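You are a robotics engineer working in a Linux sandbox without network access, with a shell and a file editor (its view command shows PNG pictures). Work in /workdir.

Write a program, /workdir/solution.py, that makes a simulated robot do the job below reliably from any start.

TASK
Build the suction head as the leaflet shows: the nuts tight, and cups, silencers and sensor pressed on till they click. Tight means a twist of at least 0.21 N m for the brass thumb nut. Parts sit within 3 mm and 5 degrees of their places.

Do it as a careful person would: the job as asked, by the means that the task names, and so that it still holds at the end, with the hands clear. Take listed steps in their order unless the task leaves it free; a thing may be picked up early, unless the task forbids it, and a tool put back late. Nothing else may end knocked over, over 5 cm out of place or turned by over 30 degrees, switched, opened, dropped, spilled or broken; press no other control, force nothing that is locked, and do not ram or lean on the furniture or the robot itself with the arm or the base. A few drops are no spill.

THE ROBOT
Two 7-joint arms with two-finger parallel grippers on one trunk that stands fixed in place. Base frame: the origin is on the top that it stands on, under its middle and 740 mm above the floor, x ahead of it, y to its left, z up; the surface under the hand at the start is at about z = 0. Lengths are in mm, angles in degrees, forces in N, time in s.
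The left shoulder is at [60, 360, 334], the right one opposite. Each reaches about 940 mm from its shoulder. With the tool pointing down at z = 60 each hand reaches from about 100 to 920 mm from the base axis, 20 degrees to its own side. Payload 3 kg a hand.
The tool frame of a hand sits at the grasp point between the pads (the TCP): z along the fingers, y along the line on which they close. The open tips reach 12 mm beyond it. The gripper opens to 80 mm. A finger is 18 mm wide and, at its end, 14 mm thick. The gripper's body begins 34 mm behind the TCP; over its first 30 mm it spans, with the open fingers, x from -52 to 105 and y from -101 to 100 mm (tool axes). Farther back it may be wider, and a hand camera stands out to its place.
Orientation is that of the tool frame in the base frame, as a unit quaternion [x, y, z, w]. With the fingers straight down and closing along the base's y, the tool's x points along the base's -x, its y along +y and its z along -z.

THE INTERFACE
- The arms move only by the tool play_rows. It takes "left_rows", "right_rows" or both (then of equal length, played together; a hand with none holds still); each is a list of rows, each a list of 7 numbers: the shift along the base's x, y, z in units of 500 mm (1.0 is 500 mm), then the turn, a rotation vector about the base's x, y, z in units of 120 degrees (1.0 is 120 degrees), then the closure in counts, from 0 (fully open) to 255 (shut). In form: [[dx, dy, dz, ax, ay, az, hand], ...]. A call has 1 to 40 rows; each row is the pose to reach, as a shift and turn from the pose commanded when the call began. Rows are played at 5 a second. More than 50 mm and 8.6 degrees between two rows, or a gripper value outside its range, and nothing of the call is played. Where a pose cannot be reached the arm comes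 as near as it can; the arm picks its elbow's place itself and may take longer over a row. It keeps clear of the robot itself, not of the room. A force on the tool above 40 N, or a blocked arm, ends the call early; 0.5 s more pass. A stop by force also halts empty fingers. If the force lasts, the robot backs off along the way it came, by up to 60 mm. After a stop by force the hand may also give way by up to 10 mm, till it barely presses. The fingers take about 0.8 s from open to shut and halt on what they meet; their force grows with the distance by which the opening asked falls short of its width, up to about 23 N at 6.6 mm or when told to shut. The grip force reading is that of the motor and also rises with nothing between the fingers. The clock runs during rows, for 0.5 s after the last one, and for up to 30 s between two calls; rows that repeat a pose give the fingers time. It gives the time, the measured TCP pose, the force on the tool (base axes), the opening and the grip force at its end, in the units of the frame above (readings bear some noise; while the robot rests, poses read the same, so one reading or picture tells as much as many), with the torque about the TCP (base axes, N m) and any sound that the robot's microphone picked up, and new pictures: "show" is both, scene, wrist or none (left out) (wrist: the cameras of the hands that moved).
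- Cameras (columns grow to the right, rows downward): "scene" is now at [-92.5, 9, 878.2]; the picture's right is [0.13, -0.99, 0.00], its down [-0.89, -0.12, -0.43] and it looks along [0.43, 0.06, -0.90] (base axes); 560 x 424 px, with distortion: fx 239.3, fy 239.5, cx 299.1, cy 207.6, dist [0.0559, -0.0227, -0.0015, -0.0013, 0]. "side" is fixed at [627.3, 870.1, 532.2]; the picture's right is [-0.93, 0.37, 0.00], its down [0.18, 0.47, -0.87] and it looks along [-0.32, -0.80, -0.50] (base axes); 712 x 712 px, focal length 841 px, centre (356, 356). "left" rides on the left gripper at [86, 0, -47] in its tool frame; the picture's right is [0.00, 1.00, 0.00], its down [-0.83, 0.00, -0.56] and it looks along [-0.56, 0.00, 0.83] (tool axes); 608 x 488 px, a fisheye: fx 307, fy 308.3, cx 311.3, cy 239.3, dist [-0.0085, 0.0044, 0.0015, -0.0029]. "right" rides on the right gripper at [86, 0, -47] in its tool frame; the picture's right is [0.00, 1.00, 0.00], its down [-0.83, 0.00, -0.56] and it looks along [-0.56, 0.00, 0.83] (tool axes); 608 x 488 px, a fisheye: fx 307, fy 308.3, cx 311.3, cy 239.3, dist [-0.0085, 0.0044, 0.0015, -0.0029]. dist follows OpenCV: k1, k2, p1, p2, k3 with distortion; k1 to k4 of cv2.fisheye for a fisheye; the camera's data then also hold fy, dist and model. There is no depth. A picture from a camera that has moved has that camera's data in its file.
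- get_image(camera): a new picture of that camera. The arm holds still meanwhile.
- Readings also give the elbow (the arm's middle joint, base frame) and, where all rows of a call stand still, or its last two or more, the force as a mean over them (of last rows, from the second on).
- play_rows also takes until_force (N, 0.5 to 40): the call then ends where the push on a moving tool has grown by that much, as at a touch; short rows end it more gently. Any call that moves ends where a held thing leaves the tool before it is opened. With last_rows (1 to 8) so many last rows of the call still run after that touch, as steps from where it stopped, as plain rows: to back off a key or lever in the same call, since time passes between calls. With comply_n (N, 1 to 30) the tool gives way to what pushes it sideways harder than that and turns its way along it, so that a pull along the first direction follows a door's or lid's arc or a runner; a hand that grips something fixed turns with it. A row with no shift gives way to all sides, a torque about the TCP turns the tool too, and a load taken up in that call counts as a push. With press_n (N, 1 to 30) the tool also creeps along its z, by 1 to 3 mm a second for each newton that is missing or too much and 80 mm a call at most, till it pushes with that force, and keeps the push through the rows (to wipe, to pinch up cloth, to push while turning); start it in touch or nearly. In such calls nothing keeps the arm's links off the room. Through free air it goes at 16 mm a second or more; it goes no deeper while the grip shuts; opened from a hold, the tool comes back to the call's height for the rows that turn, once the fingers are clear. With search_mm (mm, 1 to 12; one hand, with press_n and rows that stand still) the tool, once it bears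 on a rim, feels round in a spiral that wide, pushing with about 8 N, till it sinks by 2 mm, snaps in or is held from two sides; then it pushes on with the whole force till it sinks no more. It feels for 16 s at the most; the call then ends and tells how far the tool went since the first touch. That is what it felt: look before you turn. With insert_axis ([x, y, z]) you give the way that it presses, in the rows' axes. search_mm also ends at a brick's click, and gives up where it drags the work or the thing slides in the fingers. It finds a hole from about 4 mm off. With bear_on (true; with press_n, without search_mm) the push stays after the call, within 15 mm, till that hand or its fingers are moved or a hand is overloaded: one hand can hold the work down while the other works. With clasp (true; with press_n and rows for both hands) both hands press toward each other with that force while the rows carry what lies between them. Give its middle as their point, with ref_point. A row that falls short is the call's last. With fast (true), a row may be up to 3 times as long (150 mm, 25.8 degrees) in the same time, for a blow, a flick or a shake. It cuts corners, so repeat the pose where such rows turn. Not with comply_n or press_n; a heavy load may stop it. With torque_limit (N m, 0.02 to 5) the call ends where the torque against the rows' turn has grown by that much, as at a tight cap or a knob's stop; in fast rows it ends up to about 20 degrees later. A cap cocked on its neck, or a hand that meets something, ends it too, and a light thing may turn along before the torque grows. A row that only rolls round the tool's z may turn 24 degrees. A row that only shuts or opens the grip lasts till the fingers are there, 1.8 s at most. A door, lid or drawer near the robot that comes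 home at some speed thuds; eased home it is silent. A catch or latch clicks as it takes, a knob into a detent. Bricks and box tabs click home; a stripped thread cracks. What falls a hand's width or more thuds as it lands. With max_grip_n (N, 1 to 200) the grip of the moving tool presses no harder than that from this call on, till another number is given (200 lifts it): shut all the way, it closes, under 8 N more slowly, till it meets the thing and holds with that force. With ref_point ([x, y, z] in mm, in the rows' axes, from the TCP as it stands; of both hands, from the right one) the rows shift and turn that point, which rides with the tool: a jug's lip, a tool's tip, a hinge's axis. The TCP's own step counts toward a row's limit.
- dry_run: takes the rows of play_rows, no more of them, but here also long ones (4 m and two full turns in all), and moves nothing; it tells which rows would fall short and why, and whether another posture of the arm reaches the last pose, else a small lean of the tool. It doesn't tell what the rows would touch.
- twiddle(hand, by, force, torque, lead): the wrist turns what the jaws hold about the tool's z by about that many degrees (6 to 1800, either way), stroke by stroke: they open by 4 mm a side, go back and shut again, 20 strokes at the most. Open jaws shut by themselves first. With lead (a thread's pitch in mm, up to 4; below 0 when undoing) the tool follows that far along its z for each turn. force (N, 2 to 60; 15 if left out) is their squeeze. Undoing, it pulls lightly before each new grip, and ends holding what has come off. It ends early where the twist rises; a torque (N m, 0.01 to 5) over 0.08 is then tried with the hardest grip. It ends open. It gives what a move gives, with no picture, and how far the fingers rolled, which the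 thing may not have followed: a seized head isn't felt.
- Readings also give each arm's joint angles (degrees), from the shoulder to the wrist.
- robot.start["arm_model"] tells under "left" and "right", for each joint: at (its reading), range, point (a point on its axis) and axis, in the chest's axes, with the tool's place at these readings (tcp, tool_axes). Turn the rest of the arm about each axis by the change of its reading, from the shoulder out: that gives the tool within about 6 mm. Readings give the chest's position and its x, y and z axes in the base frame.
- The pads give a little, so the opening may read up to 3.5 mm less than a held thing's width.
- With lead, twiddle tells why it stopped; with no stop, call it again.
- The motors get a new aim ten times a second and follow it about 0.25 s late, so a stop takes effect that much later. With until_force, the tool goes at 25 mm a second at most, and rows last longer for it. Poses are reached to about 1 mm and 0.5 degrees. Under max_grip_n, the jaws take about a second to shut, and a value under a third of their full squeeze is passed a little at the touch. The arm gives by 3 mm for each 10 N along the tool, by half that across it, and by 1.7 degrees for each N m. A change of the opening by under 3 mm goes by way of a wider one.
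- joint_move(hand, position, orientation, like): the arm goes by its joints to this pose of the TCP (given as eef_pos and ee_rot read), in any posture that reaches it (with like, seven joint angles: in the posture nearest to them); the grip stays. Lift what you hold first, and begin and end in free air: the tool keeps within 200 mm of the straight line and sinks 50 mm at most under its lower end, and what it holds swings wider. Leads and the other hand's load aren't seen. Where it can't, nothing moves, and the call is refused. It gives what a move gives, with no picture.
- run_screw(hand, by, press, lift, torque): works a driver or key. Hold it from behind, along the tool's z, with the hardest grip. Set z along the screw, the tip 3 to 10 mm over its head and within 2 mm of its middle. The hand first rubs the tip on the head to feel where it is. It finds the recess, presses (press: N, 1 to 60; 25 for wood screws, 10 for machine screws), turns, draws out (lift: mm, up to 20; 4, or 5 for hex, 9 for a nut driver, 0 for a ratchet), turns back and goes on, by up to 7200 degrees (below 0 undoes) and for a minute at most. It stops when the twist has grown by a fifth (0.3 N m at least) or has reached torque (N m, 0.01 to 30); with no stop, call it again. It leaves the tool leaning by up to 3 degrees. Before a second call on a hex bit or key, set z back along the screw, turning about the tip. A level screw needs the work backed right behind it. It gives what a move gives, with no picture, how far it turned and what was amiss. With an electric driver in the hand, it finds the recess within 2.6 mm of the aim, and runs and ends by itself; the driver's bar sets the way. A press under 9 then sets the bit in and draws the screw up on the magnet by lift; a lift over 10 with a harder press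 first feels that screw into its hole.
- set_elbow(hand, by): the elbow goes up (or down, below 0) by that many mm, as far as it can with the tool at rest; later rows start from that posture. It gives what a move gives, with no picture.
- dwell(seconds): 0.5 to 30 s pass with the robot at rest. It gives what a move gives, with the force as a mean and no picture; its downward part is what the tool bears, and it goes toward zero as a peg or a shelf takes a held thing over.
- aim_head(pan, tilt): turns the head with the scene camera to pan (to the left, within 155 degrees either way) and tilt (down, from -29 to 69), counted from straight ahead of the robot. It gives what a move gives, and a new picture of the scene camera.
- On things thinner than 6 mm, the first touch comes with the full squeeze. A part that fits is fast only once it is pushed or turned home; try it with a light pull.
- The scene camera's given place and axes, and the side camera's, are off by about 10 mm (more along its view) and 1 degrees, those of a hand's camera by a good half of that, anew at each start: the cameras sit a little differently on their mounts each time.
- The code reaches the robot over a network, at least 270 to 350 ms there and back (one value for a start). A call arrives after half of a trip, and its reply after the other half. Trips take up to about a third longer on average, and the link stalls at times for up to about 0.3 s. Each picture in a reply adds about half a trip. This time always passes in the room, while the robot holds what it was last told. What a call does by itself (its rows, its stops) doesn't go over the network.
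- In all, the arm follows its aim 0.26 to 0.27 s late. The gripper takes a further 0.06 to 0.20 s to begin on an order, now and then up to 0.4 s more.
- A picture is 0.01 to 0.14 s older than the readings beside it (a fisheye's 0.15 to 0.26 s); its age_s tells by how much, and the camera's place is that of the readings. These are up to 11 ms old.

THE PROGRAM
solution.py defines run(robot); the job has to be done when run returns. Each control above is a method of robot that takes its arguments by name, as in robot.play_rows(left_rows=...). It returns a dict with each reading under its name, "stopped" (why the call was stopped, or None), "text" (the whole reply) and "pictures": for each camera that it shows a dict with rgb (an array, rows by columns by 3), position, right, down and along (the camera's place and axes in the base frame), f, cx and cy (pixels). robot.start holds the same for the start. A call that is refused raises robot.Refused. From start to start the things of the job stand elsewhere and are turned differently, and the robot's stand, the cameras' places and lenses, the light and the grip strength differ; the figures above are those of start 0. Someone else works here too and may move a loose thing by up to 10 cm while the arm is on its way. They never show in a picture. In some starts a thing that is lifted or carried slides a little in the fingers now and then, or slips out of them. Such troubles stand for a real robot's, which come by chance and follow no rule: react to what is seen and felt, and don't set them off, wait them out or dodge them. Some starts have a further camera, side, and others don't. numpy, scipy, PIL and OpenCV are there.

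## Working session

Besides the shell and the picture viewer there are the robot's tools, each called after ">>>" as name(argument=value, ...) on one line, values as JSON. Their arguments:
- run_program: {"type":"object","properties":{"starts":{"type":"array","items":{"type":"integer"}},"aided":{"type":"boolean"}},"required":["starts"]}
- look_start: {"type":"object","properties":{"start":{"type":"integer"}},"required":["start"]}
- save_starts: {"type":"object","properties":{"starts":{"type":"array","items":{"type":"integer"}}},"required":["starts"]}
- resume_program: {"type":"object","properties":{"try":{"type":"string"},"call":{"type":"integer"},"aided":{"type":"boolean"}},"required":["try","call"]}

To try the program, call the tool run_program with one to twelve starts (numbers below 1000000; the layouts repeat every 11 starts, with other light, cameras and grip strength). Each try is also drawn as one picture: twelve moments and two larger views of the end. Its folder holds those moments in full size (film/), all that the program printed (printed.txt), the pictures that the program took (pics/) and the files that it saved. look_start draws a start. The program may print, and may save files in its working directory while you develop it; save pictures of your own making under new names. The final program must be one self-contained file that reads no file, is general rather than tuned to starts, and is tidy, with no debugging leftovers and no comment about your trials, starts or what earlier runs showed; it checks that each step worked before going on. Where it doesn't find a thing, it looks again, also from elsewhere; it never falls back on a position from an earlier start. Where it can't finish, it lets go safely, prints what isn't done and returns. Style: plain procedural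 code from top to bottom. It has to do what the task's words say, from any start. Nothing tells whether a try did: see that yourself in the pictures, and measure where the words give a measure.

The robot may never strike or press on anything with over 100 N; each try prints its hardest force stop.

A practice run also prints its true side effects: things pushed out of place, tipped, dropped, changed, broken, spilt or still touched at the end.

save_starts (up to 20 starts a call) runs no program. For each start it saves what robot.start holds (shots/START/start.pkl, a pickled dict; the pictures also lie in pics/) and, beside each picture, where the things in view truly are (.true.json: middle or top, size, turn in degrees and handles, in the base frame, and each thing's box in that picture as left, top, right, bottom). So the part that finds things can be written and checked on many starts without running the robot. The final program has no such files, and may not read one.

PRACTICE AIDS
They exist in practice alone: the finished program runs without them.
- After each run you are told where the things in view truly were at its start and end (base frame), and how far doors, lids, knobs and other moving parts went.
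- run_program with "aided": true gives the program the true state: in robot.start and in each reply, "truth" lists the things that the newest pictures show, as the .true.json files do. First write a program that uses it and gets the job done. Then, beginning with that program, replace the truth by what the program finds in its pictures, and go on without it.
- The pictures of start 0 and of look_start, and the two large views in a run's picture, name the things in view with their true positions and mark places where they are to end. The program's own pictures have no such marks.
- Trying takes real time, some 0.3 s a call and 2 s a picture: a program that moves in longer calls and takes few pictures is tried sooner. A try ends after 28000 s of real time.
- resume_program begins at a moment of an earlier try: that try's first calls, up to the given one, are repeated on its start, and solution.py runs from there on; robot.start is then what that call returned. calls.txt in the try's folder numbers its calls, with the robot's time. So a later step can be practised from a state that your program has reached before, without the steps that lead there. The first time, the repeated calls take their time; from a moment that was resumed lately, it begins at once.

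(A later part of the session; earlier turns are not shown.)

>>> run_program(starts=[330,331,332,333,334,335,336,337,338,339,340,341])

```text
start 330: the program ran to its end; ended at 1528 s after 549 calls; force stops 2, the hardest at 40 N; side effects: none; picture: runs/028_start330/film.png
truly, at the start (base frame, mm): slotted side plate middle [306.0, 151.0, 31.0], turned 85.0 degrees; slotted side plate middle [380.0, -167.0, 31.0], turned -60.0 degrees; ejector cartridge middle [371.0, -374.0, 21.0], turned 121.0 degrees; ejector cartridge middle [492.0, -115.0, 21.0], turned 164.0 degrees; suction cup middle [264.0, 356.0, 25.0], turned 77.0 degrees; suction cup middle [222.0, 257.0, 17.0], turned -94.0 degrees; suction cup middle [491.0, 176.0, 17.0], turned 90.0 degrees; suction cup middle [134.0, 143.0, 17.0], turned -128.0 degrees; suction cup middle [368.0, 242.0, 17.0], turned 39.0 degrees; suction cup middle [607.0, 363.0, 17.0], turned -108.0 degrees; brass thumb nut middle [150.0, 260.0, 8.0], turned 168.0 degrees; brass thumb nut middle [288.0, 515.0, 8.0], turned 98.0 degrees; brass thumb nut middle [197.0, -17.0, 8.0], turned 136.0 degrees; brass thumb nut middle [75.0, -198.0, 8.0], turned -28.0 degrees; silencer middle [508.0, -223.0, 17.0], turned -20.0 degrees; silencer middle [80.0, -92.0, 17.0], turned -144.0 degrees
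truly, at the end (base frame, mm): slotted side plate middle [366.0, 128.0, 89.0], turned 90.0 degrees; slotted side plate middle [365.0, -128.0, 89.0], turned -90.0 degrees; ejector cartridge middle [453.0, -30.0, 63.0], turned 165.0 degrees; ejector cartridge middle [453.0, 31.0, 63.0], turned -166.0 degrees; suction cup middle [397.0, 58.0, 82.0], turned 107.0 degrees; suction cup middle [333.0, 0.0, 82.0], turned -108.0 degrees; suction cup middle [333.0, -58.0, 82.0], turned 60.0 degrees; suction cup middle [397.0, -58.0, 82.0], turned 142.0 degrees; suction cup middle [397.0, 0.0, 82.0], turned -21.0 degrees; suction cup middle [333.0, 58.0, 82.0], turned -153.0 degrees; brass thumb nut middle [333.0, 116.0, 70.0], turned 168.0 degrees; brass thumb nut middle [397.0, 116.0, 70.0], turned 150.0 degrees; brass thumb nut middle [333.0, -116.0, 70.0], turned -173.0 degrees; brass thumb nut middle [397.0, -116.0, 70.0], turned -17.0 degrees; silencer middle [453.0, -30.0, 81.0], turned -20.0 degrees; silencer middle [453.0, 30.0, 81.0], turned -40.0 degrees
The suction head is built.

start 331: the program ran to its end; ended at 1534 s after 548 calls; force stops 6, the hardest at 60 N; side effects: none; picture: runs/028_start331/film.png
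truly, at the start (base frame, mm): slotted side plate middle [503.0, 379.0, 31.0], turned -17.0 degrees; slotted side plate middle [213.0, 125.0, 31.0], turned 147.0 degrees; ejector cartridge middle [265.0, -214.0, 21.0], turned -95.0 degrees; ejector cartridge middle [268.0, -2.0, 21.0], turned 46.0 degrees; suction cup middle [510.0, 506.0, 17.0], turned -77.0 degrees; suction cup middle [559.0, 620.0, 17.0], turned -112.0 degrees; suction cup middle [84.0, 572.0, 17.0], turned -162.0 degrees; suction cup middle [171.0, 233.0, 17.0], turned 31.0 degrees; suction cup middle [200.0, 320.0, 17.0], turned -45.0 degrees; suction cup middle [334.0, 733.0, 17.0], turned 172.0 degrees; brass thumb nut middle [313.0, 411.0, 8.0], turned -80.0 degrees; brass thumb nut middle [177.0, 440.0, 8.0], turned -147.0 degrees; brass thumb nut middle [172.0, 19.0, 8.0], turned 5.0 degrees; brass thumb nut middle [420.0, 21.0, 8.0], turned 35.0 degrees; silencer middle [152.0, -160.0, 17.0], turned 6.0 degrees; silencer middle [179.0, -28.0, 17.0], turned -166.0 degrees
truly, at the end (base frame, mm): slotted side plate middle [365.0, 328.0, 89.0], turned 90.0 degrees; slotted side plate middle [365.0, 71.0, 89.0], turned -90.0 degrees; ejector cartridge middle [454.0, 170.0, 63.0], turned -47.0 degrees; ejector cartridge middle [454.0, 230.0, 63.0], turned 91.0 degrees; suction cup middle [397.0, 258.0, 82.0], turned -121.0 degrees; suction cup middle [333.0, 200.0, 82.0], turned -155.0 degrees; suction cup middle [397.0, 142.0, 82.0], turned -43.0 degrees; suction cup middle [397.0, 200.0, 82.0], turned 46.0 degrees; suction cup middle [333.0, 142.0, 82.0], turned 15.0 degrees; suction cup middle [333.0, 258.0, 82.0], turned 61.0 degrees; brass thumb nut middle [397.0, 316.0, 70.0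], turned -148.0 degrees; brass thumb nut middle [333.0, 316.0, 70.0], turned 2.0 degrees; brass thumb nut middle [397.0, 84.0, 70.0], turned -53.0 degrees; brass thumb nut middle [333.0, 84.0, 70.0], turned 64.0 degrees; silencer middle [453.0, 170.0, 81.0], turned 50.0 degrees; silencer middle [453.0, 230.0, 81.0], turned -121.0 degrees
The suction head is built.

start 332: the program ran to its end; ended at 1529 s after 555 calls; force stops 0; side effects: none; picture: runs/028_start332/film.png
truly, at the start (base frame, mm): slotted side plate middle [176.0, 184.0, 31.0], turned -84.0 degrees; slotted side plate middle [332.0, -122.0, 31.0], turned -76.0 degrees; ejector cartridge middle [188.0, -113.0, 21.0], turned 20.0 degrees; ejector cartridge middle [270.0, -338.0, 21.0], turned -120.0 degrees; suction cup middle [523.0, 440.0, 17.0], turned -155.0 degrees; suction cup middle [293.0, 563.0, 17.0], turned 39.0 degrees; suction cup middle [461.0, 475.0, 17.0], turned 98.0 degrees; suction cup middle [184.0, 337.0, 15.0], turned -80.0 degrees; suction cup middle [40.0, 229.0, 17.0], turned -59.0 degrees; suction cup middle [348.0, 417.0, 25.0], turned 142.0 degrees; brass thumb nut middle [133.0, 33.0, 8.0], turned 15.0 degrees; brass thumb nut middle [118.0, 87.0, 8.0], turned 159.0 degrees; brass thumb nut middle [278.0, -438.0, 8.0], turned 52.0 degrees; brass thumb nut middle [357.0, -390.0, 8.0], turned -105.0 degrees; silencer middle [44.0, -200.0, 17.0], turned -119.0 degrees; silencer middle [446.0, -234.0, 17.0], turned 111.0 degrees
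truly, at the end (base frame, mm): slotted side plate middle [315.0, 178.0, 89.0], turned 90.0 degrees; slotted side plate middle [315.0, -78.0, 89.0], turned -90.0 degrees; ejector cartridge middle [403.0, 79.0, 63.0], turned 64.0 degrees; ejector cartridge middle [403.0, 20.0, 63.0], turned -45.0 degrees; suction cup middle [283.0, 50.0, 82.0], turned 146.0 degrees; suction cup middle [283.0, 108.0, 82.0], turned -51.0 degrees; suction cup middle [347.0, 108.0, 82.0], turned 114.0 degrees; suction cup middle [283.0, -8.0, 82.0], turned -135.0 degrees; suction cup middle [347.0, -8.0, 82.0], turned -35.0 degrees; suction cup middle [347.0, 50.0, 82.0], turned 111.0 degrees; brass thumb nut middle [347.0, 166.0, 70.0], turned -25.0 degrees; brass thumb nut middle [283.0, 166.0, 70.0], turned 73.0 degrees; brass thumb nut middle [347.0, -66.0, 70.0], turned 79.0 degrees; brass thumb nut middle [283.0, -66.0, 70.0], turned -30.0 degrees; silencer middle [403.0, 80.0, 81.0], turned -75.0 degrees; silencer middle [403.0, 20.0, 81.0], turned 140.0 degrees
The suction head is built.

start 333: the program ran to its end; ended at 1275 s after 433 calls; force stops 2, the hardest at 40 N; side effects: none; picture: runs/028_start333/film.png
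truly, at the start (base frame, mm): slotted side plate middle [172.0, 25.0, 31.0], turned -3.0 degrees; slotted side plate middle [467.0, -173.0, 31.0], turned -24.0 degrees; ejector cartridge middle [251.0, -232.0, 21.0], turned 3.0 degrees; ejector cartridge middle [495.0, -329.0, 21.0], turned 132.0 degrees; suction cup middle [217.0, 250.0, 17.0], turned 30.0 degrees; suction cup middle [413.0, 219.0, 17.0], turned 139.0 degrees; suction cup middle [476.0, 140.0, 17.0], turned 50.0 degrees; suction cup middle [482.0, 387.0, 17.0], turned -34.0 degrees; suction cup middle [91.0, 224.0, 17.0], turned -178.0 degrees; suction cup middle [306.0, 233.0, 17.0], turned -24.0 degrees; brass thumb nut middle [527.0, 320.0, 8.0], turned -108.0 degrees; brass thumb nut middle [163.0, 440.0, 8.0], turned -12.0 degrees; brass thumb nut middle [214.0, -90.0, 8.0], turned -123.0 degrees; brass thumb nut middle [134.0, -206.0, 8.0], turned 102.0 degrees; silencer middle [254.0, -171.0, 17.0], turned -43.0 degrees; silencer middle [492.0, -400.0, 17.0], turned -90.0 degrees
truly, at the end (base frame, mm): slotted side plate middle [365.0, 128.0, 89.0], turned 90.0 degrees; slotted side plate middle [365.0, -128.0, 89.0], turned -90.0 degrees; ejector cartridge middle [454.0, 29.0, 63.0], turned 33.0 degrees; ejector cartridge middle [453.0, -29.0, 63.0], turned 162.0 degrees; suction cup middle [333.0, 58.0, 82.0], turned -30.0 degrees; suction cup middle [397.0, -58.0, 82.0], turned 139.0 degrees; suction cup middle [333.0, -58.0, 82.0], turned 64.0 degrees; suction cup middle [397.0, 58.0, 82.0], turned -79.0 degrees; suction cup middle [333.0, 0.0, 82.0], turned -148.0 degrees; suction cup middle [397.0, 0.0, 82.0], turned -24.0 degrees; brass thumb nut middle [333.0, 116.0,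 70.0], turned -123.0 degrees; brass thumb nut middle [397.0, 116.0, 70.0], turned -115.0 degrees; brass thumb nut middle [397.0, -116.0, 70.0], turned -49.0 degrees; brass thumb nut middle [333.0, -116.0, 70.0], turned 109.0 degrees; silencer middle [453.0, 30.0, 81.0], turned -13.0 degrees; silencer middle [453.0, -30.0, 81.0], turned -46.0 degrees
The suction head is built.

start 334: the program ran to its end; ended at 1746 s after 713 calls; force stops 3, the hardest at 41 N; side effects: none; picture: runs/028_start334/film.png
truly, at the start (base frame, mm): slotted side plate middle [171.0, 73.0, 31.0], turned -19.0 degrees; slotted side plate middle [406.0, -126.0, 31.0], turned -86.0 degrees; ejector cartridge middle [335.0, -394.0, 21.0], turned -63.0 degrees; ejector cartridge middle [399.0, -296.0, 21.0], turned 42.0 degrees; suction cup middle [494.0, 357.0, 17.0], turned -162.0 degrees; suction cup middle [238.0, 225.0, 17.0], turned -180.0 degrees; suction cup middle [390.0, 596.0, 17.0], turned 77.0 degrees; suction cup middle [466.0, 271.0, 17.0], turned -50.0 degrees; suction cup middle [302.0, 361.0, 17.0], turned -160.0 degrees; suction cup middle [301.0, 604.0, 17.0], turned 59.0 degrees; brass thumb nut middle [77.0, 150.0, 8.0], turned -49.0 degrees; brass thumb nut middle [485.0, 140.0, 8.0], turned 167.0 degrees; brass thumb nut middle [207.0, -79.0, 8.0], turned 105.0 degrees; brass thumb nut middle [511.0, 31.0, 8.0], turned 30.0 degrees; silencer middle [296.0, -95.0, 17.0], turned 79.0 degrees; silencer middle [174.0, -181.0, 17.0], turned -39.0 degrees
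truly, at the end (base frame, mm): slotted side plate middle [366.0, 228.0, 89.0], turned 88.0 degrees; slotted side plate middle [366.0, -28.0, 89.0], turned -90.0 degrees; ejector cartridge middle [453.0, 69.0, 63.0], turned -5.0 degrees; ejector cartridge middle [453.0, 130.0, 63.0], turned 88.0 degrees; suction cup middle [397.0, 100.0, 82.0], turned 123.0 degrees; suction cup middle [333.0, 42.0, 82.0], turned -120.0 degrees; suction cup middle [333.0, 100.0, 82.0], turned -43.0 degrees; suction cup middle [397.0, 42.0, 82.0], turned -64.0 degrees; suction cup middle [333.0, 158.0, 82.0], turned -98.0 degrees; suction cup middle [397.0, 158.0, 82.0], turned 30.0 degrees; brass thumb nut middle [333.0, 216.0, 70.0], turned 131.0 degrees; brass thumb nut middle [397.0, 216.0, 70.0], turned 149.0 degrees; brass thumb nut middle [333.0, -16.0, 70.0], turned 142.0 degrees; brass thumb nut middle [397.0, -16.0, 70.0], turned 131.0 degrees; silencer middle [453.0, 130.0, 81.0], turned 109.0 degrees; silencer middle [453.0, 70.0, 81.0], turned 6.0 degrees
The suction head is built.

start 335: the program ran to its end; ended at 1375 s after 484 calls; force stops 0; side effects: none; picture: runs/028_start335/film.png
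truly, at the start (base frame, mm): slotted side plate middle [516.0, 223.0, 31.0], turned 78.0 degrees; slotted side plate middle [337.0, -164.0, 31.0], turned -104.0 degrees; ejector cartridge middle [225.0, -30.0, 21.0], turned -58.0 degrees; ejector cartridge middle [151.0, -109.0, 21.0], turned -49.0 degrees; suction cup middle [284.0, 225.0, 17.0], turned 176.0 degrees; suction cup middle [201.0, 405.0, 17.0], turned -17.0 degrees; suction cup middle [505.0, 308.0, 17.0], turned 30.0 degrees; suction cup middle [175.0, 183.0, 17.0], turned 41.0 degrees; suction cup middle [286.0, 487.0, 17.0], turned -65.0 degrees; suction cup middle [516.0, 73.0, 17.0], turned 57.0 degrees; brass thumb nut middle [150.0, 74.0, 8.0], turned 40.0 degrees; brass thumb nut middle [452.0, 494.0, 8.0], turned -80.0 degrees; brass thumb nut middle [212.0, -324.0, 8.0], turned -91.0 degrees; brass thumb nut middle [518.0, -40.0, 8.0], turned 59.0 degrees; silencer middle [167.0, -423.0, 17.0], turned 134.0 degrees; silencer middle [263.0, -435.0, 17.0], turned -78.0 degrees
truly, at the end (base frame, mm): slotted side plate middle [365.0, 128.0, 89.0], turned 90.0 degrees; slotted side plate middle [365.0, -128.0, 89.0], turned -90.0 degrees; ejector cartridge middle [453.0, 29.0, 63.0], turned -28.0 degrees; ejector cartridge middle [453.0, -30.0, 63.0], turned -18.0 degrees; suction cup middle [333.0, 0.0, 82.0], turned 162.0 degrees; suction cup middle [333.0, 58.0, 82.0], turned -151.0 degrees; suction cup middle [397.0, 0.0, 82.0], turned 16.0 degrees; suction cup middle [397.0, -58.0, 82.0], turned 11.0 degrees; suction cup middle [397.0, 58.0, 82.0], turned -138.0 degrees; suction cup middle [333.0, -58.0, 82.0], turned -3.0 degrees; brass thumb nut middle [333.0, 116.0, 70.0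], turned 55.0 degrees; brass thumb nut middle [397.0, 116.0, 70.0], turned 163.0 degrees; brass thumb nut middle [397.0, -116.0, 70.0], turned -6.0 degrees; brass thumb nut middle [333.0, -116.0, 70.0], turned 172.0 degrees; silencer middle [453.0, -30.0, 81.0], turned -150.0 degrees; silencer middle [453.0, 30.0, 81.0], turned -2.0 degrees
The suction head is built.

start 336: the program ran to its end; ended at 1379 s after 525 calls; force stops 1, the hardest at 40 N; side effects: none; picture: runs/028_start336/film.png
truly, at the start (base frame, mm): slotted side plate middle [397.0, 105.0, 31.0], turned 78.0 degrees; slotted side plate middle [398.0, -296.0, 31.0], turned 164.0 degrees; ejector cartridge middle [172.0, -86.0, 21.0], turned -26.0 degrees; ejector cartridge middle [232.0, -267.0, 21.0], turned -36.0 degrees; suction cup middle [215.0, 384.0, 17.0], turned -159.0 degrees; suction cup middle [30.0, 223.0, 17.0], turned -163.0 degrees; suction cup middle [451.0, -45.0, 17.0], turned 175.0 degrees; suction cup middle [115.0, 51.0, 17.0], turned 162.0 degrees; suction cup middle [355.0, 196.0, 25.0], turned 75.0 degrees; suction cup middle [443.0, 237.0, 17.0], turned 88.0 degrees; brass thumb nut middle [159.0, -35.0, 8.0], turned -106.0 degrees; brass thumb nut middle [243.0, 128.0, 8.0], turned 26.0 degrees; brass thumb nut middle [490.0, -390.0, 8.0], turned 33.0 degrees; brass thumb nut middle [249.0, -547.0, 8.0], turned -112.0 degrees; silencer middle [207.0, -335.0, 17.0], turned 101.0 degrees; silencer middle [372.0, -477.0, 17.0], turned -44.0 degrees
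truly, at the end (base frame, mm): slotted side plate middle [315.0, 28.0, 89.0], turned 90.0 degrees; slotted side plate middle [315.0, -228.0, 89.0], turned -90.0 degrees; ejector cartridge middle [404.0, -69.0, 63.0], turned 15.0 degrees; ejector cartridge middle [402.0, -130.0, 63.0], turned -6.0 degrees; suction cup middle [347.0, -42.0, 82.0], turned 110.0 degrees; suction cup middle [347.0, -100.0, 82.0], turned -74.0 degrees; suction cup middle [283.0, -158.0, 82.0], turned -168.0 degrees; suction cup middle [347.0, -158.0, 82.0], turned 118.0 degrees; suction cup middle [283.0, -100.0, 82.0], turned 45.0 degrees; suction cup middle [283.0, -42.0, 82.0], turned 74.0 degrees; brass thumb nut middle [283.0, 16.0, 70.0], turned -140.0 degrees; brass thumb nut middle [347.0, 16.0, 70.0], turned 35.0 degrees; brass thumb nut middle [347.0, -216.0, 70.0], turned 91.0 degrees; brass thumb nut middle [283.0, -216.0, 70.0], turned 22.0 degrees; silencer middle [403.0, -70.0, 81.0], turned 132.0 degrees; silencer middle [403.0, -130.0, 81.0], turned 1.0 degrees
The suction head is built.

start 337: the program ran to its end; ended at 1408 s after 498 calls; force stops 1, the hardest at 40 N; side effects: none; picture: runs/028_start337/film.png
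truly, at the start (base frame, mm): slotted side plate middle [370.0, 131.0, 31.0], turned 89.0 degrees; slotted side plate middle [126.0, -227.0, 31.0], turned 18.0 degrees; ejector cartridge middle [261.0, -119.0, 21.0], turned -35.0 degrees; ejector cartridge middle [534.0, -371.0, 21.0], turned 15.0 degrees; suction cup middle [574.0, 286.0, 17.0], turned 55.0 degrees; suction cup middle [436.0, 237.0, 17.0], turned 158.0 degrees; suction cup middle [358.0, 479.0, 17.0], turned -137.0 degrees; suction cup middle [192.0, 102.0, 17.0], turned 67.0 degrees; suction cup middle [473.0, 173.0, 17.0], turned 16.0 degrees; brass thumb nut middle [266.0, 485.0, 8.0], turned -82.0 degrees; brass thumb nut middle [138.0, 5.0, 8.0], turned 9.0 degrees; brass thumb nut middle [220.0, 16.0, 8.0], turned -89.0 degrees; brass thumb nut middle [208.0, -436.0, 8.0], turned -83.0 degrees; silencer middle [268.0, -173.0, 17.0], turned -76.0 degrees; silencer middle [448.0, -133.0, 17.0], turned 63.0 degrees; carton sensor middle [240.0, -58.0, 23.0], turned -132.0 degrees
truly, at the end (base frame, mm): slotted side plate middle [366.0, 128.0, 89.0], turned 90.0 degrees; slotted side plate middle [364.0, -128.0, 89.0], turned -90.0 degrees; ejector cartridge middle [453.0, 30.0, 63.0], turned -35.0 degrees; ejector cartridge middle [453.0, -30.0, 63.0], turned 45.0 degrees; suction cup middle [397.0, 58.0, 82.0], turned 85.0 degrees; suction cup middle [333.0, 0.0, 82.0], turned 128.0 degrees; suction cup middle [333.0, 58.0, 82.0], turned 149.0 degrees; suction cup middle [397.0, -58.0, 82.0], turned -7.0 degrees; suction cup middle [397.0, 0.0, 82.0], turned -91.0 degrees; suction cup middle [333.0, -58.0, 82.0], turned 16.0 degrees; brass thumb nut middle [333.0, 116.0, 70.0],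 turned 172.0 degrees; brass thumb nut middle [333.0, -116.0, 70.0], turned 84.0 degrees; brass thumb nut middle [397.0, 116.0, 70.0], turned -149.0 degrees; brass thumb nut middle [397.0, -116.0, 70.0], turned 37.0 degrees; silencer middle [453.0, -30.0, 81.0], turned -90.0 degrees; silencer middle [453.0, 30.0, 81.0], turned 64.0 degrees
The suction head is built.

start 338: the program ran to its end; ended at 1416 s after 507 calls; force stops 0; side effects: none; picture: runs/028_start338/film.png
truly, at the start (base frame, mm): slotted side plate middle [443.0, 113.0, 31.0], turned -67.0 degrees; slotted side plate middle [517.0, -305.0, 31.0], turned 178.0 degrees; ejector cartridge middle [188.0, -135.0, 21.0], turned 173.0 degrees; ejector cartridge middle [174.0, -548.0, 21.0], turned -1.0 degrees; suction cup middle [266.0, 333.0, 15.0], turned 7.0 degrees; suction cup middle [601.0, 232.0, 17.0], turned 163.0 degrees; suction cup middle [558.0, 354.0, 17.0], turned -99.0 degrees; suction cup middle [190.0, 195.0, 17.0], turned -112.0 degrees; suction cup middle [246.0, 92.0, 17.0], turned 33.0 degrees; suction cup middle [388.0, 383.0, 17.0], turned -31.0 degrees; brass thumb nut middle [174.0, -19.0, 8.0], turned 123.0 degrees; brass thumb nut middle [479.0, 16.0, 8.0], turned 19.0 degrees; brass thumb nut middle [234.0, 17.0, 8.0], turned -151.0 degrees; brass thumb nut middle [125.0, -157.0, 8.0], turned 18.0 degrees; silencer middle [451.0, -548.0, 17.0], turned 51.0 degrees; silencer middle [475.0, -400.0, 17.0], turned -105.0 degrees
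truly, at the end (base frame, mm): slotted side plate middle [365.0, 28.0, 89.0], turned 90.0 degrees; slotted side plate middle [366.0, -229.0, 89.0], turned -90.0 degrees; ejector cartridge middle [453.0, -70.0, 63.0], turned -156.0 degrees; ejector cartridge middle [453.0, -129.0, 63.0], turned 70.0 degrees; suction cup middle [333.0, -100.0, 82.0], turned -75.0 degrees; suction cup middle [397.0, -100.0, 82.0], turned 128.0 degrees; suction cup middle [397.0, -42.0, 82.0], turned -114.0 degrees; suction cup middle [333.0, -158.0, 82.0], turned -23.0 degrees; suction cup middle [397.0, -158.0, 82.0], turned -27.0 degrees; suction cup middle [333.0, -42.0, 82.0], turned -91.0 degrees; brass thumb nut middle [333.0, -216.0, 70.0], turned -161.0 degrees; brass thumb nut middle [397.0, 16.0, 70.0], turned 84.0 degrees; brass thumb nut middle [333.0, 16.0, 70.0], turned -28.0 degrees; brass thumb nut middle [397.0, -216.0, 70.0], turned 43.0 degrees; silencer middle [453.0, -130.0, 81.0], turned 112.0 degrees; silencer middle [453.0, -70.0, 81.0], turned -60.0 degrees
The suction head is built.

start 339: the program ran to its end; ended at 1476 s after 555 calls; force stops 0; side effects: none; picture: runs/028_start339/film.png
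truly, at the start (base frame, mm): slotted side plate middle [370.0, 111.0, 31.0], turned 57.0 degrees; slotted side plate middle [303.0, -294.0, 31.0], turned -77.0 degrees; ejector cartridge middle [295.0, -182.0, 21.0], turned -108.0 degrees; ejector cartridge middle [476.0, -209.0, 21.0], turned 164.0 degrees; suction cup middle [196.0, -17.0, 17.0], turned -173.0 degrees; suction cup middle [260.0, -17.0, 17.0], turned 5.0 degrees; suction cup middle [189.0, 266.0, 17.0], turned -171.0 degrees; suction cup middle [408.0, 381.0, 17.0], turned 124.0 degrees; suction cup middle [593.0, 304.0, 17.0], turned 165.0 degrees; suction cup middle [504.0, 160.0, 17.0], turned 26.0 degrees; brass thumb nut middle [222.0, 96.0, 8.0], turned 173.0 degrees; brass thumb nut middle [145.0, 206.0, 8.0], turned -1.0 degrees; brass thumb nut middle [301.0, -498.0, 8.0], turned -93.0 degrees; brass thumb nut middle [202.0, -91.0, 8.0], turned 40.0 degrees; silencer middle [114.0, -240.0, 17.0], turned -60.0 degrees; silencer middle [477.0, -524.0, 17.0], turned -178.0 degrees
truly, at the end (base frame, mm): slotted side plate middle [364.0, 28.0, 89.0], turned 90.0 degrees; slotted side plate middle [365.0, -227.0, 89.0], turned -90.0 degrees; ejector cartridge middle [453.0, -70.0, 63.0], turned -93.0 degrees; suction cup middle [397.0, -158.0, 82.0], turned 112.0 degrees; suction cup middle [333.0, -158.0, 82.0], turned 34.0 degrees; suction cup middle [397.0, -100.0, 82.0], turned -155.0 degrees; suction cup middle [397.0, -42.0, 82.0], turned 63.0 degrees; suction cup middle [333.0, -42.0, 82.0], turned 150.0 degrees; suction cup middle [333.0, -100.0, 82.0], turned -20.0 degrees; brass thumb nut middle [333.0, 16.0, 70.0], turned 174.0 degrees; brass thumb nut middle [397.0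, 16.0, 70.0], turned -6.0 degrees; brass thumb nut middle [333.0, -216.0, 70.0], turned 30.0 degrees; brass thumb nut middle [397.0, -216.0, 70.0], turned -47.0 degrees; silencer middle [453.0, -70.0, 81.0], turned -44.0 degrees; silencer middle [453.0, -130.0, 81.0], turned -133.0 degrees; carton sensor middle [279.0, -100.0, 66.0], turned 120.0 degrees
The suction head is built.

start 340: the program ran to its end; ended at 1678 s after 584 calls; force stops 0; side effects: none; picture: runs/028_start340/film.png
truly, at the start (base frame, mm): slotted side plate middle [473.0, -14.0, 31.0], turned 17.0 degrees; slotted side plate middle [401.0, -406.0, 31.0], turned 95.0 degrees; ejector cartridge middle [144.0, -535.0, 21.0], turned 36.0 degrees; ejector cartridge middle [499.0, -270.0, 21.0], turned -105.0 degrees; suction cup middle [518.0, 94.0, 17.0], turned -125.0 degrees; suction cup middle [512.0, 209.0, 17.0], turned -42.0 degrees; suction cup middle [323.0, 66.0, 15.0], turned 164.0 degrees; suction cup middle [117.0, -18.0, 17.0], turned -73.0 degrees; suction cup middle [77.0, 47.0, 17.0], turned 103.0 degrees; suction cup middle [249.0, 244.0, 16.0], turned -161.0 degrees; brass thumb nut middle [356.0, 274.0, 8.0], turned 34.0 degrees; brass thumb nut middle [243.0, -144.0, 8.0], turned -134.0 degrees; brass thumb nut middle [314.0, -606.0, 8.0], turned 145.0 degrees; brass thumb nut middle [213.0, -406.0, 8.0], turned -157.0 degrees; silencer middle [121.0, -489.0, 17.0], turned 111.0 degrees; silencer middle [446.0, -599.0, 17.0], turned -90.0 degrees
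truly, at the end (base frame, mm): slotted side plate middle [364.0, -73.0, 89.0], turned 90.0 degrees; slotted side plate middle [366.0, -329.0, 89.0], turned -90.0 degrees; ejector cartridge middle [453.0, -230.0, 63.0], turned 139.0 degrees; ejector cartridge middle [453.0, -170.0, 63.0], turned -90.0 degrees; suction cup middle [397.0, -200.0, 82.0], turned -109.0 degrees; suction cup middle [333.0, -142.0, 82.0], turned -87.0 degrees; suction cup middle [333.0, -200.0, 82.0], turned 166.0 degrees; suction cup middle [333.0, -258.0, 82.0], turned -73.0 degrees; suction cup middle [397.0, -258.0, 82.0], turned 0.0 degrees; suction cup middle [397.0, -142.0, 82.0], turned 141.0 degrees; brass thumb nut middle [397.0, -84.0, 70.0], turned -53.0 degrees; brass thumb nut middle [333.0, -84.0, 70.0], turned 170.0 degrees; brass thumb nut middle [397.0, -316.0, 70.0], turned -112.0 degrees; brass thumb nut middle [333.0, -316.0, 70.0], turned -9.0 degrees; silencer middle [453.0, -170.0, 81.0], turned -160.0 degrees; silencer middle [453.0, -230.0, 81.0], turned -31.0 degrees
The suction head is built.

start 341: the program ran to its end; ended at 1310 s after 499 calls; force stops 1, the hardest at 40 N; side effects: none; picture: runs/028_start341/film.png
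truly, at the start (base frame, mm): slotted side plate middle [306.0, 151.0, 31.0], turned 85.0 degrees; slotted side plate middle [380.0, -167.0, 31.0], turned -60.0 degrees; ejector cartridge middle [371.0, -374.0, 21.0], turned 121.0 degrees; ejector cartridge middle [492.0, -115.0, 21.0], turned 164.0 degrees; suction cup middle [264.0, 356.0, 25.0], turned 77.0 degrees; suction cup middle [222.0, 257.0, 17.0], turned -94.0 degrees; suction cup middle [491.0, 176.0, 17.0], turned 90.0 degrees; suction cup middle [134.0, 143.0, 17.0], turned -128.0 degrees; suction cup middle [368.0, 242.0, 17.0], turned 39.0 degrees; suction cup middle [607.0, 363.0, 17.0], turned -108.0 degrees; brass thumb nut middle [150.0, 260.0, 8.0], turned 168.0 degrees; brass thumb nut middle [288.0, 515.0, 8.0], turned 98.0 degrees; brass thumb nut middle [197.0, -17.0, 8.0], turned 136.0 degrees; brass thumb nut middle [75.0, -198.0, 8.0], turned -28.0 degrees; silencer middle [508.0, -223.0, 17.0], turned -20.0 degrees; silencer middle [80.0, -92.0, 17.0], turned -144.0 degrees
truly, at the end (base frame, mm): slotted side plate middle [366.0, 128.0, 89.0], turned 90.0 degrees; slotted side plate middle [365.0, -128.0, 89.0], turned -90.0 degrees; ejector cartridge middle [452.0, -30.0, 63.0], turned 166.0 degrees; ejector cartridge middle [453.0, 31.0, 63.0], turned -167.0 degrees; suction cup middle [397.0, 58.0, 82.0], turned 17.0 degrees; suction cup middle [333.0, 0.0, 82.0], turned -108.0 degrees; suction cup middle [333.0, -58.0, 82.0], turned 60.0 degrees; suction cup middle [397.0, -58.0, 82.0], turned -174.0 degrees; suction cup middle [397.0, 0.0, 82.0], turned -22.0 degrees; suction cup middle [333.0, 58.0, 82.0], turned -153.0 degrees; brass thumb nut middle [397.0, 116.0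, 70.0], turned 175.0 degrees; brass thumb nut middle [333.0, 116.0, 70.0], turned 11.0 degrees; brass thumb nut middle [333.0, -116.0, 70.0], turned 175.0 degrees; brass thumb nut middle [397.0, -116.0, 70.0], turned 19.0 degrees; silencer middle [453.0, -30.0, 81.0], turned 10.0 degrees; silencer middle [453.0, 30.0, 81.0], turned -40.0 degrees
The suction head is built.
```

```bash
cd /workdir/dev; cp -r ../src ../src_028; cat sm.py t18.py; python sm.py 028 | cut -c1-210
```

```text
"""summary of anything unusual in a run's log"""
import sys,re,glob
for d in sys.argv[1:]:
  for f in sorted(glob.glob('/workdir/runs/%s*/log.txt'%d)):
    print('==',f.split('/')[-2]); n=0; out=[];sc={};cur=''
    for l in open(f):
        l=l.strip(); m=re.match(r'#(\d+)',l)
        if m: n=int(m.group(1))
        if l.startswith('> bring'): cur=l.split()[2].split('@')[0]
        if l.startswith('< seen_in_seat') and float(l.split()[2][1:])<0.35: sc.setdefault(cur,[]).append(l.split()[2][2:]+'#%d'%n)
        if l.startswith('> inspect'): cur='final'
        if l.startswith('< gap_under') and abs(float(l.split()[2]))>0.8: sc.setdefault('gap',[]).append(l.split()[2][:-1])
        if 'search_mm' in l: sc.setdefault('search',[]).append('%s#%d'%(cur[:3],n))
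            if l.startswith('< choose_plan plan') and 'table' in l: sc.setdefault('table',[]).append('%s#%d'%(cur[:3],n))
        if re.match(r'< (take None|choose_plan None|press_in False|start_thread False|tighten False|survey False)|> (look_again|put_aside|search_ev|make_room)|is_upturned True',l) or re.search(r'REFUSED|passed its limit|blocked|thud|crack|pop|Traceback|left the|slip|no longer',l):
            l=re.sub(r' \((left|right) hand\)','',l).replace(', ',' ').replace("'until_force'",'uf').replace('the force on the tool passed its limit','LIMIT')
            out.append('%d %s %s'%(n,cur[:4],re.sub(r'^#\d+ t\d+ ','',l)[:150]))
    print('; '.join(k+' '+' '.join(v) for k,v in sc.items())); print('\n'.join(out))
"""where the hand was at the end of each press / set-down, against the plan; grip force"""
import re,sys,glob,numpy as np,pickle
for f in sorted(glob.glob('/workdir/runs/%s*/log.txt'%sys.argv[1])):
    out=[];cur=None
    for l in open(f):
        l=l.strip()
        m=re.match(r'> (press_in|set_down) +\w+ (\w+) .*\[([^\[]*)\]$',l)
        if m: cur=(m.group(1),m.group(2),np.array(eval(m.group(3))));pos=None
        m=re.match(r'#(\d+) t\d+ [lr] \d+ .*?\[(.*?)\]',l)
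        if m and cur:
            pos=np.array(eval(m.group(2)));n=m.group(1)
        if cur and pos is not None and (l.startswith('< press_in') or cur[0]=='set_down'):
            d=pos-cur[2][:3];out.append('%s%s%s'%('_'*(cur[0]=='set_down'),cur[1][:2],'%.0f'%d[2] if np.hypot(*d[:2])<1.6 and abs(d[2])<2.5 else '#%s%s'%(n,d.round(1).tolist())));cur=None
    C=pickle.load(open(f.replace('log.txt','calls.pkl'),'rb'))
    print(f.split('/')[-2][-3:],'grip %.0f'%np.percentile([max(r.get('left_finger_force',0),r.get('right_finger_force',0)) for _,_,_,r in C],90),*out)  File "/workdir/dev/sm.py", line 14
    if l.startswith('< choose_plan plan') and 'table' in l: sc.setdefault('table',[]).append('%s#%d'%(cur[:3],n))
IndentationError: unexpected indent
```

```bash
cd /workdir/dev; sed -i "s/^            if l.startswith('< choose_plan plan')/        if l.startswith('< choose_plan plan')/" sm.py; python sm.py 028 | cut -c1-170
```

```text
== 028_start330
table pla#13 nut#132 nut#244; search car#31 sil#76 cup#499 cup#514 cup#515 cup#530 sen#542; silencer .10#56 .11#60
54 sile r 11  [455.0 -36.6 117.8] 43.9 0.0 op 0.1 F [0.6 -0.4 -0.1]  row 11: the held thing left the tool; the comm
60 sile > look_again  silencer@[453.0 -30.1 81.0]
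154 nut l 21  [228.2 112.9 111.4] -49.2 -0.3 op 0.1 F [-0.3 0.5 0.6]  row 20: the held thing left the tool; the comma
154 nut > put_aside  left nut grip(held [-0.1 0.0 20.2])
154 nut > look_again  nut@[228.2 112.9 8.0]
304 nut l 2  [333.0 115.8 84.2] -80.3 0.4 op 25.2 F [-0.1 0.3 0.4]  row 1: LIMIT a
383 nut r 17  [227.6 -39.6 81.9] 64.8 0.1 op 0.2 F [0.6 -0.1 0.0]  row 10: the held thing left the tool; the comm
383 nut > put_aside  right nut grip(held [-0.3 -0.0 19.6])
383 nut > look_again  nut@[227.6 -39.6 8.0]
514 cup r 10 {'press_n': 14 'search_mm': 4} [333.2 -0.0 93.9] 90.3 0.1 op 36.0 F [-0.6 0.4 1.0]  row 9: LIMIT   [-0.8 1.3 -10.6]
== 028_start331
search sil#57 nut#164 cup#383 cup#397 cup#398 cup#424 cup#425 cup#442 cup#501 cup#513 cup#528 sen#541; table nut#136 nut#213 nut#228 cup#404 cup#480; nut .19#358
224 nut > look_again  nut@[501.6 402.7 8.0] s0.32
283 nut l 12 {uf: 3} [333.8 316.3 90.2] -90.1 0.1 op 9.5 F [0.5 0.6 -0.8]  row 12: LIMIT
367 cup > look_again  cup@[334.5 733.0 16.5] s0.75
371 cup < take None  cup@[334.5 733.0 16.5] s0.75
396 cup l 8 {uf: 5} [397.2 257.8 92.7] -44.7 -0.2 op 36.5 F [-0.8 0.3 3.4]  row 8: LIMIT a
397 cup l 10 {'press_n': 14 'search_mm': 4} [397.1 257.8 91.5] -44.7 -0.2 op 36.1 F [-1.4 -0.5 0.4]  row 7: LIMIT a  [0.2 -0.1 -0.5]
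398 cup l 10 {'press_n': 14 'search_mm': 7} [397.5 257.4 91.1] -44.9 -0.2 op 36.1 F [-4.9 0.1 9.8]  row 3: LIMIT a  [0.4 -0.5 -0.4]
398 cup < press_in False
398 cup > put_aside  left cup grip(held [0.1 0.0 26.9])
400 cup l 13  [500.3 399.7 55.8] -0.2 0.1 op 36.2 F [-0.1 0.8 0.0]   pop
424 cup l 10 {'press_n': 14 'search_mm': 4} [397.7 257.2 92.7] -44.9 -0.0 op 36.4 F [-1.1 -0.7 0.4]  row 2: LIMIT a  [0.4 -0.4 0.1]
425 cup l 10 {'press_n': 14 'search_mm': 7} [397.5 257.6 92.5] -44.8 -0.3 op 36.4 F [-0.2 -0.2 0.1]  row 2: LIMIT a  [-0.1 0.1 0.0]
425 cup < press_in False
425 cup > put_aside  left cup grip(held [-0.2 0.0 27.9])
== 028_start332
table sen#15 car#51 nut#119 nut#253 cup#427 cup#441 cup#443 cup#481 cup#501 cup#514; search cup#396 cup#464
126 nut > put_aside  right nut grip(held [-3.9 0.0 19.2])
126 nut > look_again  nut@[462.7 -469.3 8.0]
437 cup > look_again  cup@[527.3 493.9 16.5] s0.17
443 cup < take None  cup@[522.5 484.9 16.0] t67 s0.69
452 cup l 12 {uf: 10} [515.6 538.9 48.5] 30.0 54.9 op 48.5 F [0.6 0.3 -0.7]  row 10: the arm was blocked (hand on something    PIC
454 cup < take None  cup@[508.1 522.2 16.5] s0.63
498 cup l 24  [426.3 203.0 141.5] -32.8 0.1 op 0.1 F [-0.2 0.3 0.0]  row 18: the held thing left the tool; the comma thud
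498 cup > put_aside  left cup grip(held [0.1 0.0 26.6])
498 cup > look_again  cup@[426.3 203.0 16.5]
511 cup > look_again  cup@[542.3 474.1 16.5] s0.21
== 028_start333
search car#34 cup#400; table nut#91 nut#100; nut .14#165 .23#218
150 nut l 11 {uf: 3} [396.9 116.1 90.4] -89.9 -0.1 op 9.9 F [1.0 0.3 -0.5]  row 11: LIMIT
205 nut l 12 {uf: 3} [333.1 115.8 90.3] -89.5 -0.0 op 9.7 F [-0.2 -0.1 -0.1]  row 11: LIMIT
== 028_start334
table nut#14 nut#313 nut#458 nut#472; search car#38 cup#638 cup#639 cup#664 cup#677 cup#692 sen#706; final .32#712
119 nut r 14  [200.1 -35.4 98.4] 142.1 0.2 op 0.1 F [-0.8 0.5 -0.9]  row 10: the held thing left the tool; the comm
119 nut > put_aside  right nut grip(held [0.4 -0.0 19.4])
119 nut > look_again  nut@[200.1 -35.4 8.0]
309 nut r 12  [206.8 182.6 95.0] 124.1 0.1 op 0.0 F [1.2 -0.7 0.2]  row 10: the held thing left the tool; the comm
309 nut > put_aside  right nut grip(held [0.1 0.0 20.4])
309 nut > look_again  nut@[206.8 182.6 8.0]
467 nut > look_again  nut@[545.1 -300.6 8.0] s0.32
481 nut > look_again  nut@[538.6 -360.1 8.0] s0.59
637 cup l 8 {uf: 5} [334.2 156.8 93.3] -45.2 -0.1 op 36.7 F [-0.6 0.9 2.7]  row 8: LIMIT a
638 cup l 10 {'press_n': 14 'search_mm': 4} [334.9 156.0 92.7] -45.2 0.1 op 36.9 F [-4.9 3.5 6.1]  row 3: LIMIT a  [0.9 -0.9 -0.1]
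639 cup l 10 {'press_n': 14 'search_mm': 7} [333.8 156.8 92.6] -45.3 -0.7 op 36.9 F [0.8 -0.6 0.7]  row 9: LIMIT a  [-0.9 0.8 -0.1]
639 cup < press_in False
639 cup > put_aside  left cup grip(held [0.3 0.0 27.6])
== 028_start335
table nut#13 sil#44 nut#220; nut .20#154; search nut#326 cup#405 cup#431 cup#465
389 cup > put_aside  left cup grip(held [0.2 -0.0 26.8])
== 028_start336
table cup#13 cup#483; search sil#65 cup#382 cup#395 cup#412 sen#518
152 nut r 12 {uf: 3} [282.9 -215.9 90.5] 90.0 0.1 op 10.4 F [-0.9 0.0 0.3]  row 12: LIMIT
== 028_start337
table pla#13 nut#117 nut#244 nut#311 cup#441; search car#52 pla#110 pla#111 cup#390 cup#405 cup#419 cup#433 cup#463 sen#490
228 nut l 13 {uf: 3} [396.2 115.9 90.4] -90.4 0.1 op 10.2 F [-0.3 -0.1 -0.7]  row 13: LIMIT
== 028_start338
table car#13 cup#407 cup#438; nut .10#306; search cup#405 cup#474 cup#475
108 nut l 13  [158.1 -164.4 77.3] -97.9 -0.3 op 0.0 F [2.0 0.2 0.5]  row 8: the held thing left the tool; the comman
108 nut > put_aside  left nut grip(held [-0.5 0.0 19.9])
108 nut > look_again  nut@[158.1 -164.4 8.0]
435 cup l 21  [600.7 231.3 132.3] -15.4 0.0 op 0.2 F [-0.6 -1.0 0.0]  row 9: the held thing left the tool; the comman
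435 cup > put_aside  left cup grip(held [0.9 0.0 26.5])
435 cup > look_again  cup@[600.7 231.3 16.5]
448 cup > look_again  cup@[582.7 284.0 16.5] s0.69
== 028_start339
table sil#58 nut#146; search nut#308 cup#448 cup#463 cup#534 sen#547
87 sile > look_again  silencer@[179.3 -200.7 16.5] s0.79
96 sile < take None  silencer@[179.3 -200.7 16.5] s0.79
228 nut > put_aside  left nut grip(held [-0.3 0.0 19.5])
== 028_start340
table car#13 sil#65 pla#89 nut#246 cup#380 cup#391 cup#404 cup#406 cup#458 cup#486 cup#507 cup#521 cup#538; search sil#63 nut#334 cup#429 cup#443 cup#456 cup#560; final .
400 cup > look_again  cup@[421.2 294.4 16.5] s0.25
406 cup < take None  cup@[418.7 296.9 16.0] t67 s0.69
469 cup > look_again  cup@[537.2 283.2 16.5] s0.57
488 cup > look_again  cup@[77.7 46.7 16.5] s0.62
491 cup < take None  cup@[77.7 46.7 16.5] s0.62
518 cup > look_again  cup@[564.6 55.0 16.5] s0.31
530 cup r 12 {uf: 2.5} [585.7 201.3 38.7] 180.0 62.0 op 36.6 F [0.3 0.1 0.2]  row 12: the arm was blocked (forearm on someth
532 cup > look_again  cup@[581.1 195.8 16.5] s0.08
== 028_start341
table pla#13 nut#108 nut#203; search sil#73 cup#401 cup#402 cup#458
401 cup l 10 {'press_n': 14 'search_mm': 4} [333.2 57.9 93.6] -89.8 0.2 op 36.5 F [-1.0 -0.2 1.3]  row 7: LIMIT a  [-0.2 0.2 -9.2]
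478 sens > put_aside  left sensor grip(held [0.4 0.0 33.8])
```

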